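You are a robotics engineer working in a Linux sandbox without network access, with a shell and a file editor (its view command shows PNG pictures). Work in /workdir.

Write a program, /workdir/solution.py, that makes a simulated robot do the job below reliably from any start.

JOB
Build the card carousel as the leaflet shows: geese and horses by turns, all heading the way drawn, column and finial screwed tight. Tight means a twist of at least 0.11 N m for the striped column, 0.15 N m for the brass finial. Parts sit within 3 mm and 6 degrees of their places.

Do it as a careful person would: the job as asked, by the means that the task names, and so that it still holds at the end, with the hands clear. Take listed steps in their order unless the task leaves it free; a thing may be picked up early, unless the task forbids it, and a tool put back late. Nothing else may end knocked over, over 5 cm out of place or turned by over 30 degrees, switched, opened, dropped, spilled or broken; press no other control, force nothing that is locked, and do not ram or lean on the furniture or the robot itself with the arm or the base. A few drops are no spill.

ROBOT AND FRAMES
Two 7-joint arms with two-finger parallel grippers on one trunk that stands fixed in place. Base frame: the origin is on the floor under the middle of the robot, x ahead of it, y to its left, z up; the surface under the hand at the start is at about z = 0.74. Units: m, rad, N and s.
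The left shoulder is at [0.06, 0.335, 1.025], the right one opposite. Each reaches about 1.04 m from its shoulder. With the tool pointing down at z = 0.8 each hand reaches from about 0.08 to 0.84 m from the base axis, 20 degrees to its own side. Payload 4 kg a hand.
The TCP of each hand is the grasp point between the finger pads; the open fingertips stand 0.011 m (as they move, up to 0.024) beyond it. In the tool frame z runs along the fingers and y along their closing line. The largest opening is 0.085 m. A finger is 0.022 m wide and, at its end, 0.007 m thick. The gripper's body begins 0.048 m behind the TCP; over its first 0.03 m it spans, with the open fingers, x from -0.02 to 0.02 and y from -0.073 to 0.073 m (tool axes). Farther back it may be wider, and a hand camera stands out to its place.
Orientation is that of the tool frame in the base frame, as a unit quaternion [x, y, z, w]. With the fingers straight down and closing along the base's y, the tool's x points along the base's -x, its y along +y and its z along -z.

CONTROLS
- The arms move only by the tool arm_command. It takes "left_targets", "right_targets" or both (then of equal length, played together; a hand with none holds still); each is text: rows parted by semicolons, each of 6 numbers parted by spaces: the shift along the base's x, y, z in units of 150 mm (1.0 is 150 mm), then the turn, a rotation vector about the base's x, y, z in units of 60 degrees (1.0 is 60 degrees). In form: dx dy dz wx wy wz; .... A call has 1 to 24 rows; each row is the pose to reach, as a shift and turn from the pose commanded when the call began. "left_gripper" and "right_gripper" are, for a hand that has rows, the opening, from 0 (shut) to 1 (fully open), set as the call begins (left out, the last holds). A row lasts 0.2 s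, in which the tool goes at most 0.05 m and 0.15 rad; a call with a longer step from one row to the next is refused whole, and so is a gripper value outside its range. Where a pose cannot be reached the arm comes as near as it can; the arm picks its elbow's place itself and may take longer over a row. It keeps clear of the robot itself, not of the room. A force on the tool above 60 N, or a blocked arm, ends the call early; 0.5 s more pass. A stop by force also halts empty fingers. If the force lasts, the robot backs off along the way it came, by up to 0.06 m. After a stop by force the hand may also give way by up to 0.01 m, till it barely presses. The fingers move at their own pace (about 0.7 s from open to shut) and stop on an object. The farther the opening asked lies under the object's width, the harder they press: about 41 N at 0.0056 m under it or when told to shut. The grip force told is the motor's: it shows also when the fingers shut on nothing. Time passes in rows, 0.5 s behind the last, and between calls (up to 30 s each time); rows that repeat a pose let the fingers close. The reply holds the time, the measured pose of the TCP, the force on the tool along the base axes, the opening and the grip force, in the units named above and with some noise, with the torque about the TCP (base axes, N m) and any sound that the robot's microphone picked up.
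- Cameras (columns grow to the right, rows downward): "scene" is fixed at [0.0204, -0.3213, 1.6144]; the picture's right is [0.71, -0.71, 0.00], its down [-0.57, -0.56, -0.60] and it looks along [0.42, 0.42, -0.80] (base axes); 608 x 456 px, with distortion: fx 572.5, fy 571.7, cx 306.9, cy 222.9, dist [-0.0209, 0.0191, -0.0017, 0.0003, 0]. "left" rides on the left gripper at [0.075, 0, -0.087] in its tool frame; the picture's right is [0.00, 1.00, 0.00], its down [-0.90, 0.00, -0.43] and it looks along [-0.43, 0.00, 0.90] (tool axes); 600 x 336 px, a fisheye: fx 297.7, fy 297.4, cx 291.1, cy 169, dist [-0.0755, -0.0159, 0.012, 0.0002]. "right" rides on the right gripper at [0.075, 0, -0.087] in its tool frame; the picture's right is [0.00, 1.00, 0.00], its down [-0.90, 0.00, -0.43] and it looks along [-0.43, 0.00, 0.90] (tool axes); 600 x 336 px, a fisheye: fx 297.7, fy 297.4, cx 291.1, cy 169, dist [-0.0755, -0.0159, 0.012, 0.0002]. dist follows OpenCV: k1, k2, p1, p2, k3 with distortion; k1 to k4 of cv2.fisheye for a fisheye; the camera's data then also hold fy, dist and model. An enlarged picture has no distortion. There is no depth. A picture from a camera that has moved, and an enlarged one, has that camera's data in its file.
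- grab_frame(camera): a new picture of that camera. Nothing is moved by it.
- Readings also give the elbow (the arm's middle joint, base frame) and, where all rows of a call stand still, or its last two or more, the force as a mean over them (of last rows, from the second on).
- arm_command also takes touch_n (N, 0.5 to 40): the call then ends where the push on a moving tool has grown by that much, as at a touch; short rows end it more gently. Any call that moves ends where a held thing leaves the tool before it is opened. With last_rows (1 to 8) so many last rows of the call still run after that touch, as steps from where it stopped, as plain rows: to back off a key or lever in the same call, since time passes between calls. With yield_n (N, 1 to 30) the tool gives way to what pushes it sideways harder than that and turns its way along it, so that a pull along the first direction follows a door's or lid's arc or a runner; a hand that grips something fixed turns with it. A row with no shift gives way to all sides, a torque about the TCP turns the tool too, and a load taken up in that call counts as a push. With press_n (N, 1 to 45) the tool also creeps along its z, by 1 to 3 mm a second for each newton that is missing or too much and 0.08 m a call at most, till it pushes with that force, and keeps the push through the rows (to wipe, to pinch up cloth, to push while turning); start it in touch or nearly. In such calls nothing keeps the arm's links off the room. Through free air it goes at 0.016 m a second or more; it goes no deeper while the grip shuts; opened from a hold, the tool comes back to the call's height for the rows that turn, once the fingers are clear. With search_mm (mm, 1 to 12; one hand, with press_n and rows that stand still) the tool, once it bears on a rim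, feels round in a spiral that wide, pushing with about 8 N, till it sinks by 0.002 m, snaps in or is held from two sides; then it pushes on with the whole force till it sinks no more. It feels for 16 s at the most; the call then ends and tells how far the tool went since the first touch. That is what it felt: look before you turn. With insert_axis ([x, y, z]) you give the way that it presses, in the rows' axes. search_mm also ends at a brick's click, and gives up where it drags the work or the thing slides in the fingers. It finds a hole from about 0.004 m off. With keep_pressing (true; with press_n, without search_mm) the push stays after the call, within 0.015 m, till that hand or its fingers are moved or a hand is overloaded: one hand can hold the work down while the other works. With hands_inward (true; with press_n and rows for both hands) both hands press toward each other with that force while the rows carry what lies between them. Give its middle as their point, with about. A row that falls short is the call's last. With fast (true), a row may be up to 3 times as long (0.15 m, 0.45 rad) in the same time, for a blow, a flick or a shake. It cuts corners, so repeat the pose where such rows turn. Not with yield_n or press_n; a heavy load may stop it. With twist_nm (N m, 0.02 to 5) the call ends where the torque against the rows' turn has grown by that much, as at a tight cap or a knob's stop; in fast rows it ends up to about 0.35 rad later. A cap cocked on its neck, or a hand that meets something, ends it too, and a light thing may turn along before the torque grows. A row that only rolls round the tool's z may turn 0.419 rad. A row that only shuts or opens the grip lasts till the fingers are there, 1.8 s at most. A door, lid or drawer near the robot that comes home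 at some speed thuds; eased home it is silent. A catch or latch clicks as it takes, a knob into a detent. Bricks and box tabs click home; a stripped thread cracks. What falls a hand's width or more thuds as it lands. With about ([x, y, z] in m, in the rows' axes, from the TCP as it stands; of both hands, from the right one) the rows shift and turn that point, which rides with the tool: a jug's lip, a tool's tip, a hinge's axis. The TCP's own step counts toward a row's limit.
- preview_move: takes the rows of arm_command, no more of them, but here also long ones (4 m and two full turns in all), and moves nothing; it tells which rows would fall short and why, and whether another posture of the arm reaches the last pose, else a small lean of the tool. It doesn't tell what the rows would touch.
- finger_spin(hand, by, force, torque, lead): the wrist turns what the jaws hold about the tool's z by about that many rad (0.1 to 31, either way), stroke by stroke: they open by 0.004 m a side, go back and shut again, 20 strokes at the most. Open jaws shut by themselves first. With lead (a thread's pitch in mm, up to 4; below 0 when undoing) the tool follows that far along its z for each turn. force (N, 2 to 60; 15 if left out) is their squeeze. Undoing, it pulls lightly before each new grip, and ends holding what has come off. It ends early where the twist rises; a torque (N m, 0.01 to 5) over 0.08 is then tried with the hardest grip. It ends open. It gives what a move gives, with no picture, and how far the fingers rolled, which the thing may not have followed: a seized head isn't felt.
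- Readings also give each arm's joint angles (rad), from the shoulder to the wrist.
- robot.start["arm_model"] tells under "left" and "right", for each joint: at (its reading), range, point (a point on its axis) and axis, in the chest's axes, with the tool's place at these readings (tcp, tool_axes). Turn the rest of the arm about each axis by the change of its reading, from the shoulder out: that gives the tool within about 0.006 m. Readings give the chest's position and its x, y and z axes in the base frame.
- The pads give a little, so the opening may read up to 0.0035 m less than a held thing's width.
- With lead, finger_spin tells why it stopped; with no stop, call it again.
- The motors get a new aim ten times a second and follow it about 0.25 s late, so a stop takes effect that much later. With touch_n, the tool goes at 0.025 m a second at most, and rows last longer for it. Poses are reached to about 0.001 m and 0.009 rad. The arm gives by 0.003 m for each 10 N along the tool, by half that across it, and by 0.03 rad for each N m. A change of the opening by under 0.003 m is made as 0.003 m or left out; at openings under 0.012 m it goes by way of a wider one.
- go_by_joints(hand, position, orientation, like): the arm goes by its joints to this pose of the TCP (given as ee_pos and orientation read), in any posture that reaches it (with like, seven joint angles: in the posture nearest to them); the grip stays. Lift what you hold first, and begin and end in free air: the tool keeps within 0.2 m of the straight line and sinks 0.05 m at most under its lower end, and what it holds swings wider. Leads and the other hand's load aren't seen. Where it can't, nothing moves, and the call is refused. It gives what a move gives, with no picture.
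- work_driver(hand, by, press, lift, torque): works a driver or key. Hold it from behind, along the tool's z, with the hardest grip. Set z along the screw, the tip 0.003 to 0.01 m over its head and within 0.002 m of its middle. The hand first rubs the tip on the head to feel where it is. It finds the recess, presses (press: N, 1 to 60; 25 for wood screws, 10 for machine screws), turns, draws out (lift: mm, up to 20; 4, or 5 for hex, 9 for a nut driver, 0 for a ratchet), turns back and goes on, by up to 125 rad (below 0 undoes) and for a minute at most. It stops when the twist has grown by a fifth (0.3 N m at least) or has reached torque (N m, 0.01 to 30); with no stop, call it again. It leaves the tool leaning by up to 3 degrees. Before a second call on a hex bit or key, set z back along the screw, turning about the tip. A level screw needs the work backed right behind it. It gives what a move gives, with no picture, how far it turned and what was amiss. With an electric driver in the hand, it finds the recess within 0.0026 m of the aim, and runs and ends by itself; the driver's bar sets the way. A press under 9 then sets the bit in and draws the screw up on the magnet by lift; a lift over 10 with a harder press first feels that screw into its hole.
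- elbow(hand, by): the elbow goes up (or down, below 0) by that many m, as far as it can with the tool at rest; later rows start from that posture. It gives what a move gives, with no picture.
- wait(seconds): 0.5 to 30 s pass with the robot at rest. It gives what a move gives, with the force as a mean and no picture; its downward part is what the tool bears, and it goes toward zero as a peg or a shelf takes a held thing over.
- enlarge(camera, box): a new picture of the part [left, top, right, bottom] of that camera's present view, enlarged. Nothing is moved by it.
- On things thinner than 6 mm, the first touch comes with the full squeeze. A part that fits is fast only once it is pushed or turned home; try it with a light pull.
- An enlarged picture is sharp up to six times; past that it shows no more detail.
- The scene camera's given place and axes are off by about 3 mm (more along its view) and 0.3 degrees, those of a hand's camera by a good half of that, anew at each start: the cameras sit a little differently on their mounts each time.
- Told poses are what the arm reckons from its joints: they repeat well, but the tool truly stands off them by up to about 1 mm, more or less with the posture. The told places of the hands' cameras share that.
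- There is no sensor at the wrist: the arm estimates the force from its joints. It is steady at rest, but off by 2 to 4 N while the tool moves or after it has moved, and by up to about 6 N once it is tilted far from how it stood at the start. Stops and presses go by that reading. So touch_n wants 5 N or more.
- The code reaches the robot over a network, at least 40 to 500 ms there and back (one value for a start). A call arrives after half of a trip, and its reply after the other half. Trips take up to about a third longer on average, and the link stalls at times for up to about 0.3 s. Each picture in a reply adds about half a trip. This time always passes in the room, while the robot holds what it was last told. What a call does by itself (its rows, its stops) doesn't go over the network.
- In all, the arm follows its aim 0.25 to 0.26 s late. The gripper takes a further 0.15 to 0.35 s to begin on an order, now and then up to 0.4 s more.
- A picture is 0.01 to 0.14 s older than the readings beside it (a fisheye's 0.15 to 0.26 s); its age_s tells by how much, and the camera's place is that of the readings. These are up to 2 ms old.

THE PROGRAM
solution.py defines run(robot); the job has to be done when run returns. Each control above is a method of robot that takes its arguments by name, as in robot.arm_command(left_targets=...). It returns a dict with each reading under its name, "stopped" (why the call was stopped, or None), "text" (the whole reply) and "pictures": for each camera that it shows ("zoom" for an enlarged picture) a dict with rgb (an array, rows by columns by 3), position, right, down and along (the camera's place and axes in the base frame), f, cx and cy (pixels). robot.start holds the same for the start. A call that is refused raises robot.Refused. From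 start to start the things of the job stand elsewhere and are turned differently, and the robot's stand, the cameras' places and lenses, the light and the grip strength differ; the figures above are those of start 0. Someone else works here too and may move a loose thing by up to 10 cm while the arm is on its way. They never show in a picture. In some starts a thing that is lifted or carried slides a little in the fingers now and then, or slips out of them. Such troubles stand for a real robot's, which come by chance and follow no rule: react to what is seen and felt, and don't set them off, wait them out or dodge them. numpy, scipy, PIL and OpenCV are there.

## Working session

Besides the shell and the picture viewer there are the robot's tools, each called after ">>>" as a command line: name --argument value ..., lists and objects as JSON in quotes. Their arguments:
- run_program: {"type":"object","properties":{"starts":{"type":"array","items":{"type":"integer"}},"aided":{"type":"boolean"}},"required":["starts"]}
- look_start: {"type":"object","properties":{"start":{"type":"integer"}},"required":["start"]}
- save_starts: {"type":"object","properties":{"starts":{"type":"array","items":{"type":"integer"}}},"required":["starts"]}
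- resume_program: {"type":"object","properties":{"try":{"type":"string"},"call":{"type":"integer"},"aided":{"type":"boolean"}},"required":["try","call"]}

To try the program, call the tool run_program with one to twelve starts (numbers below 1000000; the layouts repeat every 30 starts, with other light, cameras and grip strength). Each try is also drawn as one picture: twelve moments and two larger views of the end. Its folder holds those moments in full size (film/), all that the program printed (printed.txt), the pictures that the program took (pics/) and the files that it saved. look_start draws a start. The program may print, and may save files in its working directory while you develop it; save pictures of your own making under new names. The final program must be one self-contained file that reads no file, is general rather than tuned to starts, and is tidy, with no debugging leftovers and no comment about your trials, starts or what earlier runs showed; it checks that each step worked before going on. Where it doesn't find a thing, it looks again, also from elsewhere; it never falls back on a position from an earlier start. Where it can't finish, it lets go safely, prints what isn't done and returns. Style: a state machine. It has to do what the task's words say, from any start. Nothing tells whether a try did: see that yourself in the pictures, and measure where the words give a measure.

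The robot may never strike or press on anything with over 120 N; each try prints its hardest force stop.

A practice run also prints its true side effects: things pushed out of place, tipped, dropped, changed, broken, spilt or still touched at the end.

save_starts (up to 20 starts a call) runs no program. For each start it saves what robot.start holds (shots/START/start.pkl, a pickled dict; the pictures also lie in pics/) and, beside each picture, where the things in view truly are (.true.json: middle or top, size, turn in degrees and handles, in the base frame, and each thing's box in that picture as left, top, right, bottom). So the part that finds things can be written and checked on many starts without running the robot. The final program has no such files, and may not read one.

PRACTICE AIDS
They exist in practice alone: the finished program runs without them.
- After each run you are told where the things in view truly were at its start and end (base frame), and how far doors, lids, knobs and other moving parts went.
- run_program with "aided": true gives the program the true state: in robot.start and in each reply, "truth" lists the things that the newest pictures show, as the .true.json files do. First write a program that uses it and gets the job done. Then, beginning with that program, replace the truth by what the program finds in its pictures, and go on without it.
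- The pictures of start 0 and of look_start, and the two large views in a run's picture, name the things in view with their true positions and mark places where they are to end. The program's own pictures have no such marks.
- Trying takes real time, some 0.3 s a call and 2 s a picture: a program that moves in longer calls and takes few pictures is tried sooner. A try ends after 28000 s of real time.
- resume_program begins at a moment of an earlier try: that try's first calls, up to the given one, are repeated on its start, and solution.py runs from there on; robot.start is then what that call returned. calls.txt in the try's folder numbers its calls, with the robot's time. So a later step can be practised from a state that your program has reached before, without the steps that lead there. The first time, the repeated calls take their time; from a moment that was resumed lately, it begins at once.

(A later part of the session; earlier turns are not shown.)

```bash
cd /workdir; ls; wc -l src/*.py; ls tools; ls runs | tail -20
```

```text
out
pics
runs
shots
solution.py
src
start0
tools
   195 src/00_head.py
   263 src/10_vision.py
   130 src/15_survey.py
   120 src/20_shapes.py
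   208 src/25_kinds.py
   229 src/30_hand.py
   208 src/35_room.py
   220 src/40_plan.py
   180 src/45_eyes.py
   356 src/50_job.py
  2109 total
__pycache__
build.sh
dev.py
devhook.py
drops.py
dry.py
ed.py
fit0.py
lg.sh
lib.py
mont.py
off.py
raw.py
refit.py
scr.py
sol.sh
st.sh
sv.py
sv2.py
tab.py
tsv.py
tune.py
warp.py
xf.py
xp.py
035_start46
035_start47
035_start48
036_start48
037_start43
037_start45
037_start48
038_start43
038_start44
038_start45
038_start48
039_start44
040_start44
041_start44
042_start44
043_start49
043_start50
043_start51
043_start52
043_start53
```

```bash
cd /workdir; cat src/00_head.py src/10_vision.py
```

```text
"""Builds the card carousel of the leaflet, with two arms and their hand cameras.

The program is a state machine that takes each part of the leaflet through the states PICK, MOUNT,
SCREW and CHECK. Parts are spotted by their colours in wide pictures and measured by their outlines
in enlarged ones. A state that does not work out raises Trouble, which leads to RECOVER.

Lengths are in metres and angles in radians, in the robot's base frame.
"""
from collections import Counter
from dataclasses import dataclass, field, replace
from enum import Enum, auto
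from functools import lru_cache, partial
from heapq import heapify, heappop, heappush
from typing import Callable

import cv2
import numpy as np
from scipy.ndimage import gaussian_filter1d
from scipy.optimize import least_squares
from scipy.spatial.transform import Rotation

MM = 0.001
DEG = np.pi / 180
EX, EY, EZ = np.eye(3)

# The workplace.
TABLE_Z, MAT_Z = 0.740, 0.749
MAT_HALF = np.array([165, 390]) * MM
LEAFLET_HALF_WIDTH, LEAFLET_LENGTH, LEAFLET_LEAN = 210 * MM, 305 * MM, 30 * DEG
HOLDER_TOP = MAT_Z + 11 * MM

# The kit.
BASE_RADIUS, BASE_HEIGHT, BASE_BEVEL = 76 * MM, 20 * MM, 2 * MM
SHAFT_RADIUS, SHAFT_BEVEL, SPINDLE_LENGTH, BORE_RADIUS = 4 * MM, 1 * MM, 43 * MM, 4.5 * MM
WASHER_RADIUS, WASHER_HEIGHT = 16 * MM, 4 * MM
DECK_RADIUS, DECK_HEIGHT, DECK_HUB_RADIUS, DECK_HUB_HEIGHT = 70 * MM, 10 * MM, 15 * MM, 16 * MM
SLOT_CIRCLE, SLOT_LENGTH, SLOT_WIDTH = 52 * MM, 14.6 * MM, 3.3 * MM
COLUMN_RADIUS, COLUMN_HEIGHT, ROD_LENGTH = 15 * MM, 78 * MM, 53 * MM
CANOPY_RADIUS, CANOPY_RIM, CANOPY_HEIGHT = 77.8 * MM, 8 * MM, 48 * MM
CANOPY_HUB_RADIUS, CANOPY_HUB_HEIGHT, CANOPY_SKIRT = 12 * MM, 14 * MM, 5.5 * MM
FINIAL_RADIUS, FINIAL_WAIST, FINIAL_HEIGHT = 12 * MM, 14 * MM, 27 * MM
FINIAL_TOP_RADIUS, FINIAL_BORE = 7 * MM, 2.75 * MM
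FIGURE_HEIGHT, FIGURE_THICKNESS, TAB_LENGTH = 91.5 * MM, 3 * MM, 9.6 * MM
FLAG_RADIUS, FLAG_LENGTH = 2.5 * MM, 57 * MM

# Heights in the finished carousel.
BASE_TOP = MAT_Z + BASE_HEIGHT
SPINDLE_TOP = BASE_TOP + SPINDLE_LENGTH
DECK_TOP = BASE_TOP + WASHER_HEIGHT + DECK_HEIGHT
COLUMN_TOP = DECK_TOP + DECK_HUB_HEIGHT + 0.5 * MM + COLUMN_HEIGHT
ROD_TOP = COLUMN_TOP + ROD_LENGTH
CANOPY_TOP = ROD_TOP - 10.5 * MM
FINIAL_TOP = CANOPY_TOP + FINIAL_HEIGHT
FLAG_DEPTH = 13 * MM
THREAD_LENGTH, THREAD_TURNS = 3.5 * MM, 1080 * DEG
UPRIGHT = 2 * DEG  # the greatest lean of a figure that is left as it is

# The robot.
SHOULDER = {"left": np.array([0.06, 0.335, 1.025]), "right": np.array([0.06, -0.335, 1.025])}
UPPER_ARM, FOREARM, WRIST_TO_TCP = 0.4207, 0.3144, 0.3095
FULL_OPENING, FINGER_WIDTH = 85 * MM, 22 * MM


class Trouble(Exception):
    """A step did not work out."""


# ---------------------------------------------------------------- geometry

def unit(v):
    return np.asarray(v, float) / np.linalg.norm(v, axis=-1, keepdims=True)


def dot(a, b):
    return (a * b).sum(-1)


def heading(angle):
    """The level unit vector at this angle from the base's x."""
    return np.array([np.cos(angle), np.sin(angle), 0.0])


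def bearing(v):
    return np.arctan2(v[1], v[0])


def wrap(angle, period=2 * np.pi):
    return (angle + period / 2) % period - period / 2


def angle_about(axis, a, b):
    """The angle from a to b, both square to the axis."""
    return np.arctan2(dot(np.cross(a, b), axis), dot(a, b))


def at_height(point, z):
    return np.array([point[0], point[1], z])


def level_distance(a, b):
    return np.hypot(a[0] - b[0], a[1] - b[1])


def turn(vector):
    """The rotation matrix of a rotation vector."""
    return cv2.Rodrigues(np.asarray(vector, float))[0]


def turn_vector(matrix):
    return Rotation.from_matrix(matrix).as_rotvec()


def turn_onto(a, b):
    """The least rotation that takes direction a to direction b."""
    axis = np.cross(unit(a), unit(b))
    sine = np.linalg.norm(axis)
    return turn(axis / max(sine, 1e-12) * np.arctan2(sine, unit(a) @ unit(b)))


def turns(vectors):
    return Rotation.from_rotvec(vectors).as_matrix()


def turn_between(a, b):
    return np.arccos(np.clip(((a.R * b.R).sum((-1, -2)) - 1) / 2, -1, 1))


def tool_axes(yaw, tilt=0.0):
    """Fingers down, camera towards the robot; leant by tilt to the camera's side, then yawed."""
    return turn(yaw * EZ) @ turn(-tilt * EY) @ np.diag([-1.0, 1.0, -1.0])


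def millimetres(*values):
    return np.array(values, float) * MM


def degrees(start, stop, step):
    return np.arange(start, stop, step) * DEG


class Pose:
    """A rigid frame: its origin p and the matrix R whose columns are its axes."""

    def __init__(self, p=(0, 0, 0), R=np.eye(3)):
        self.p, self.R = np.array(p, float), np.array(R, float)

    @staticmethod
    def stack(poses):
        """Many poses as one, so that they can be multiplied from the right at once."""
        return Pose([pose.p for pose in poses], [pose.R for pose in poses])

    def __getitem__(self, index):
        return Pose(self.p[index], self.R[index])

    def __matmul__(self, other):
        return Pose(self.p + self.R @ other.p, self.R @ other.R)

    def point(self, local):
        return self.p + np.asarray(local, float) @ self.R.T

    def inverse(self):
        back = np.linalg.inv(self.R)
        return Pose(-back @ self.p, back)

    def shifted(self, by):
        return Pose(self.p + by, self.R)

    def turned(self, vector, pivot):
        rotation = turn(vector)
        return Pose(pivot + rotation @ (self.p - pivot), rotation @ self.R)

    def nudged(self, six):
        """Shifted and turned a little in its own axes."""
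        return self @ Pose(six[:3], turn(six[3:]))

    def spun(self, angle):
        """Turned about the upright through its origin."""
        return self.turned(angle * EZ, self.p)

    def erect(self):
        """Turned the least way that makes z point up."""
        return Pose(self.p, turn_onto(self.R[:, 2], EZ) @ self.R)

    @property
    def lean(self):
        return np.arccos(np.clip(self.R[2, 2], -1, 1))

    @property
    def yaw(self):
        return bearing(self.R[:, 1]) - np.pi / 2


CAMERA = Pose([0.075, 0.0, -0.0877], turn(-25.47 * DEG * EY) @ turn(90 * DEG * EZ))  # in the tool's axes




# ---------------------------------------------------------------- pictures

def through_fisheye(local, distortion):
    """Where points in a fisheye camera's axes are seen, in focal lengths from the picture's middle."""
    angle = np.minimum(np.arctan2(np.hypot(local[..., 0], local[..., 1]), local[..., 2]), 1.4)
    bent = angle * np.polyval(np.append(distortion[::-1], 1), angle ** 2)
    return bent[..., None] * unit(local[..., :2] + 1e-9)


class View:
    """A picture of a hand's camera, whole (a fisheye) or enlarged, with the poses of camera and tool."""

    def __init__(self, picture, mount_error):
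        self.rgb = picture["rgb"].astype(np.float32)
        axes = np.array([picture["right"], picture["down"], picture["along"]]).T
        self.told = Pose(picture["position"], Rotation.from_matrix(axes).as_matrix())
        self.tool = self.told @ CAMERA.inverse()
        self.f = picture["f"]
        self.middle = np.array([picture["cx"], picture["cy"]])
        self.fisheye = picture["dist"] if picture.get("model") == "fisheye" else None
        self.set_mount(mount_error)

    def set_mount(self, mount_error):
        self.camera = self.told.nudged(mount_error)
        self.eye = self.camera.p

    def project(self, points):
        local = (np.asarray(points) - self.eye) @ self.camera.R
        if self.fisheye is not None:
            return self.f * through_fisheye(local, self.fisheye) + self.middle
        return self.f * local[..., :2] / np.maximum(local[..., 2:], 1e-3) + self.middle

    def pixels_per_metre(self, point):
        return self.f / max((point - self.eye) @ self.camera.R[:, 2], 1e-3)

    def sample(self, pixels, image=None):
        """The values at these pixels; NaN outside the picture."""
        image = self.rgb if image is None else image
        flat = np.asarray(pixels, np.float32).reshape(-1, 2)
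        padded = np.pad(flat, ((0, -len(flat) % 1024), (0, 0))).reshape(-1, 1024, 2)
        values = cv2.remap(image, padded, None, cv2.INTER_LINEAR, borderValue=(np.nan,) * 4)
        return values.reshape((-1,) + image.shape[2:])[:len(flat)].reshape(np.shape(pixels)[:-1] + image.shape[2:])

    def colours(self, points):
        return self.sample(self.project(points))

    def blind(self, points):
        """Takes out of the picture what lies behind the body that these points span."""
        ahead = points[(points - self.eye) @ self.camera.R[:, 2] > 10 * MM]
        hidden = np.zeros(self.rgb.shape[:2], np.uint8)
        if len(ahead) > 2:
            cv2.fillConvexPoly(hidden, cv2.convexHull(self.project(ahead).astype(np.int32)), 1)
        self.rgb[hidden > 0] = np.nan


# ---------------------------------------------------------------- outlines
# An outline is an array (n, 2, 3): points on the edges of a part, each with its edge's direction.
# A shape is a function that gives a part's outline as an eye sees it, both in the part's frame.

def arc(centre, radius, count, start=0.0, end=2 * np.pi):
    angle = start + (np.arange(count) + 0.5) * (end - start) / count
    outward = np.stack([np.cos(angle), np.sin(angle), 0 * angle], 1)
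    return np.stack([np.asarray(centre) + radius * outward, np.cross(EZ, outward)], 1)


def circle(z, radius, count):
    return arc(z * EZ, radius, count)


def line(a, b, count):
    a, b = np.asarray(a, float), np.asarray(b, float)
    share = (np.arange(count)[:, None] + 0.5) / count
    return np.stack([a + share * (b - a), np.tile(unit(b - a), (count, 1))], 1)


def polygon(corners, spacing):
    """The edges from corner to corner."""
    return np.concatenate([line(a, b, max(1, int(np.linalg.norm(b - a) / spacing)))
                           for a, b in zip(corners[:-1], corners[1:])])


def flanks(eye, radius, low, high, count, narrowing=0.0):
    """The two sides of a cylinder or cone about z, as seen from the eye; none if it is seen end on."""
    off_axis, at_eye = np.hypot(eye[0], eye[1]), radius - narrowing * (eye[2] - low) / (high - low)
    if off_axis < abs(at_eye) + 0.1 * abs(eye[2] - high):
        return np.zeros((0, 2, 3))
    sides = [heading(bearing(eye) + sign * np.arccos(at_eye / off_axis)) for sign in (-1, 1)]
    return np.concatenate([line(radius * side + low * EZ, (radius - narrowing) * side + high * EZ, count)
                           for side in sides])


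def facing_arc(eye, z, radius, count, far=False, half_span=75 * DEG):
    """The part of a circle about z that is nearest to the eye, or farthest from it."""
    middle = bearing(eye) + (np.pi if far else 0.0)
    return arc(z * EZ, radius, count, middle - half_span, middle + half_span)


def steepness(eye, z):
    """The tangent of the angle at which the eye looks down on the point of the axis at this height."""
    return (eye[2] - z) / max(np.hypot(eye[0], eye[1]), MM)


def rim(eye, z, radius, count, side=1):
    """The upper or lower rim of a cylinder about z: all of it if its face is well seen, else its near side."""
    return circle(z, radius, 2 * count) if side * steepness(eye, z) > 0.3 else facing_arc(eye, z, radius, count)


def placed(outline, pose):
    return np.stack([pose.point(outline[:, 0]), outline[:, 1] @ pose.R.T], 1)


def moved(shape, pose):
    back = pose.inverse()
    return lambda eye: placed(shape(back.point(eye)), pose)


def raised(shape, z):
    return moved(shape, Pose(z * EZ))


def joined(*shapes):
    return lambda eye: np.concatenate([shape(eye) for shape in shapes])


def seen_outline(shape, pose, view):
    return moved(shape, pose)(view.eye)


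def leeway(x=0.0, y=0.0, z=0.0, about=(0, 0, 0)):
    """How far a pose may be off: three shifts in millimetres and three turns in degrees."""
    return np.append(millimetres(x, y, z), np.array(about) * DEG)


def image_normals(view, points, directions):
    """Where edges are in the picture, and the directions along them and across them."""
    pixels = view.project(points)
    along = unit(view.project(points + 1e-4 * directions) - pixels + 1e-12)
    return pixels, along, along[..., ::-1] * [1, -1]


class Edges:
    """For each point of an outline, the picture's edge that lies across it within reach (pixels)."""

    def __init__(self, view, outline, reach):
        pixels, along, self.normals = image_normals(view, outline[:, 0], outline[:, 1])
        steps = np.arange(-reach - 2.5, reach + 2.51, 0.5)
        grid = (pixels[:, None, None] + steps[:, None, None] * self.normals[:, None, None]
                + np.array([-1.5, 0, 1.5])[:, None] * along[:, None, None])
        profile = np.sqrt(view.sample(grid).mean(2) + 8)
        slope = np.linalg.norm(gaussian_filter1d(profile, 2, axis=1, order=1), axis=2)[:, 4:-4]
        steps = steps[4:-4]
        self.in_view = np.isfinite(slope).all(1)
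        slope = np.nan_to_num(slope)
        peak = (slope[:, 1:-1] >= slope[:, :-2]) & (slope[:, 1:-1] > slope[:, 2:])
        merit = peak * np.minimum(slope[:, 1:-1], 0.5) * (1 - 0.5 * (steps[1:-1] / reach) ** 2)
        best, rows = merit.argmax(1) + 1, np.arange(len(pixels))
        before, top, after = (slope[rows, best + k] for k in (-1, 0, 1))
        offset = steps[best] + 0.25 * (before - after) / np.minimum(before - 2 * top + after, -1e-9)
        self.found = self.in_view & peak.any(1) & (top > 0.05)
        self.pixels = pixels + np.where(self.found, offset, 0)[:, None] * self.normals

    def misfit(self, view, outline):
        return ((view.project(outline[:, 0]) - self.pixels) * self.normals).sum(1)[self.found]


def softened(misfits):
    """Misfits for a sum of squares in which those far above 1 count for little."""
    return np.sign(misfits) * np.sqrt(np.log1p(misfits ** 2))


def fit(views, shape, pose, freedom, frame):
    """Fits a part's outline to the edges close by.

    freedom holds how far the pose may be off, as three shifts and three turns in the frame's axes
    and about its origin. Several views may each be a little off, as the arm's told poses are.
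    Returns the pose and the share of the outline that has an edge on it.
    """
    free = np.flatnonzero(freedom)
    in_frame, slack = frame.inverse() @ pose, 0.15 * MM * (len(views) > 1)

    def posed(values):
        six = np.zeros(6)
        six[free] = values[:len(free)] * freedom[free]
        return frame.nudged(six) @ in_frame

    def as_seen(values):
        pose, slips = posed(values), slack * values[len(free):].reshape(-1, 2)
        return [pose.shifted(view.camera.R[:, :2] @ slip) for view, slip in zip(views, slips)]

    def misfits(values):
        return np.concatenate([e.misfit(v, placed(o, p)) for v, o, e, p in zip(views, outlines, edges, as_seen(values))])

    values, scale = np.zeros(len(free) + 2 * len(views)), np.mean([view.pixels_per_metre(pose.p) for view in views])
    for reach in (1.5 * MM, 0.7 * MM, 0.4 * MM):
        span, poses = max(2.0, np.ceil(reach * scale)), as_seen(values)
        outlines = [shape(pose.inverse().point(view.eye)) for view, pose in zip(views, poses)]
        edges = [Edges(view, placed(outline, pose), span) for view, outline, pose in zip(views, outlines, poses)]
        values = least_squares(lambda x: np.append(softened(misfits(x) / max(0.5, 0.2 * span)), x), values, max_nfev=25).x
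    on_edge = np.abs(misfits(values)) < max(0.9, 0.2 * MM * scale)
    return posed(values), on_edge.sum() / sum(max(e.in_view.sum(), 0.6 * len(e.in_view)) for e in edges)


class Slopes:
    """A picture's changes of colour, blurred over a length at some point."""

    def __init__(self, view, point, length):
        self.view = view
        blur = max(1.0, length * view.pixels_per_metre(point))
        smooth = cv2.GaussianBlur(np.sqrt(np.nan_to_num(view.rgb) + 8), (0, 0), blur)
        hidden = cv2.dilate(np.isnan(view.rgb[..., :1]).astype(np.uint8), np.ones((2 * int(blur) + 1,) * 2))
        smooth[hidden > 0] = np.nan
        self.across, self.down = (cv2.Sobel(smooth, cv2.CV_32F, dx, 1 - dx) * blur / 8 for dx in (1, 0))

    def along(self, outline, poses):
        """How well the outline lies on edges at each of the stacked poses, from 0 to 1."""
        points, directions = (outline[:, k] @ poses.R.transpose(0, 2, 1) for k in (0, 1))
        pixels, _, normals = image_normals(self.view, poses.p[:, None] + points, directions)
        slope = (self.view.sample(pixels, self.across) * normals[..., :1]
                 + self.view.sample(pixels, self.down) * normals[..., 1:])
        strength = np.nan_to_num(np.sqrt(dot(slope, slope)), nan=0.05)
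        return (strength / (strength + 0.3)).mean(1)


def find(views, shape, guess, spans, frame=None, blank=None):
    """Finds a part by its outline; returns its pose and the share of the outline that has an edge on it.

    spans holds how far the guess may be off, as three shifts and three turns in the axes of the frame
    (or of the guess) and about its origin. blank is a further outline, on which no edges should lie.
    A swarm of poses is sifted on ever sharper pictures, and the best of them is fitted.
    """
    frame, spans = frame or guess, np.asarray(spans, float)
    in_frame, random = frame.inverse() @ guess, np.random.default_rng(0)
    size = np.linalg.norm(in_frame.point(shape(guess.inverse().point(views[0].eye))[:, 0]), axis=1).max()
    sweeps = spans * np.repeat([1, 0.6 * size], 3)
    free = np.flatnonzero(spans)
    count = 30 * int(np.clip(np.prod(sweeps[free] / (2.5 * MM)), 10 * len(free), 150))
    coarse = min((np.prod(2 * sweeps[free]) / count) ** (1 / len(free)), 4 * MM)
    swarm, best = random.uniform(-1, 1, (count, 6)), guess
    for step in np.geomspace(coarse, min(coarse, 0.4 * MM), 2 * len(free)):
        poses = Pose(frame.point(swarm[:, :3] * spans[:3]), frame.R @ turns(swarm[:, 3:] * spans[3:])) @ in_frame
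        scores = np.zeros(count)
        for view in views:
            slopes, eye = Slopes(view, frame.p, step / 2), best.inverse().point(view.eye)
            scores += slopes.along(shape(eye)[::1 + (step > MM)], poses)
            scores -= 0.4 * slopes.along(blank(eye), poses) if blank else 0
        fittest = np.argsort(-scores)[:count // 30]
        best, swarm = poses[fittest[0]], np.tile(swarm[fittest], (30, 1))
        steps = random.normal(size=(count, 6)) * step / np.maximum(sweeps, step) * (np.arange(count) >= len(fittest))[:, None]
        swarm = np.clip(swarm + steps * random.uniform(0, 1.5, (count, 1)), -1, 1)
        leaps = np.arange(2 * count // 3, count)
        swarm[leaps, random.choice(free, len(leaps))] = random.uniform(-1, 1, len(leaps))
    return fit(views, shape, best, np.minimum(spans / 2, np.repeat([3 * MM, 3 * DEG], 3)), best @ in_frame.inverse())


def grid(step, *spans):
    """Shifts on a grid that reaches to either side along each of the spanning vectors."""
    shifts = np.zeros((1, 3))
    for span in spans:
        count = round(np.linalg.norm(span) / step)
        shifts = (shifts[:, None] + np.arange(-count, count + 1)[:, None] * step * unit(span)).reshape(-1, 3)
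    return shifts
```

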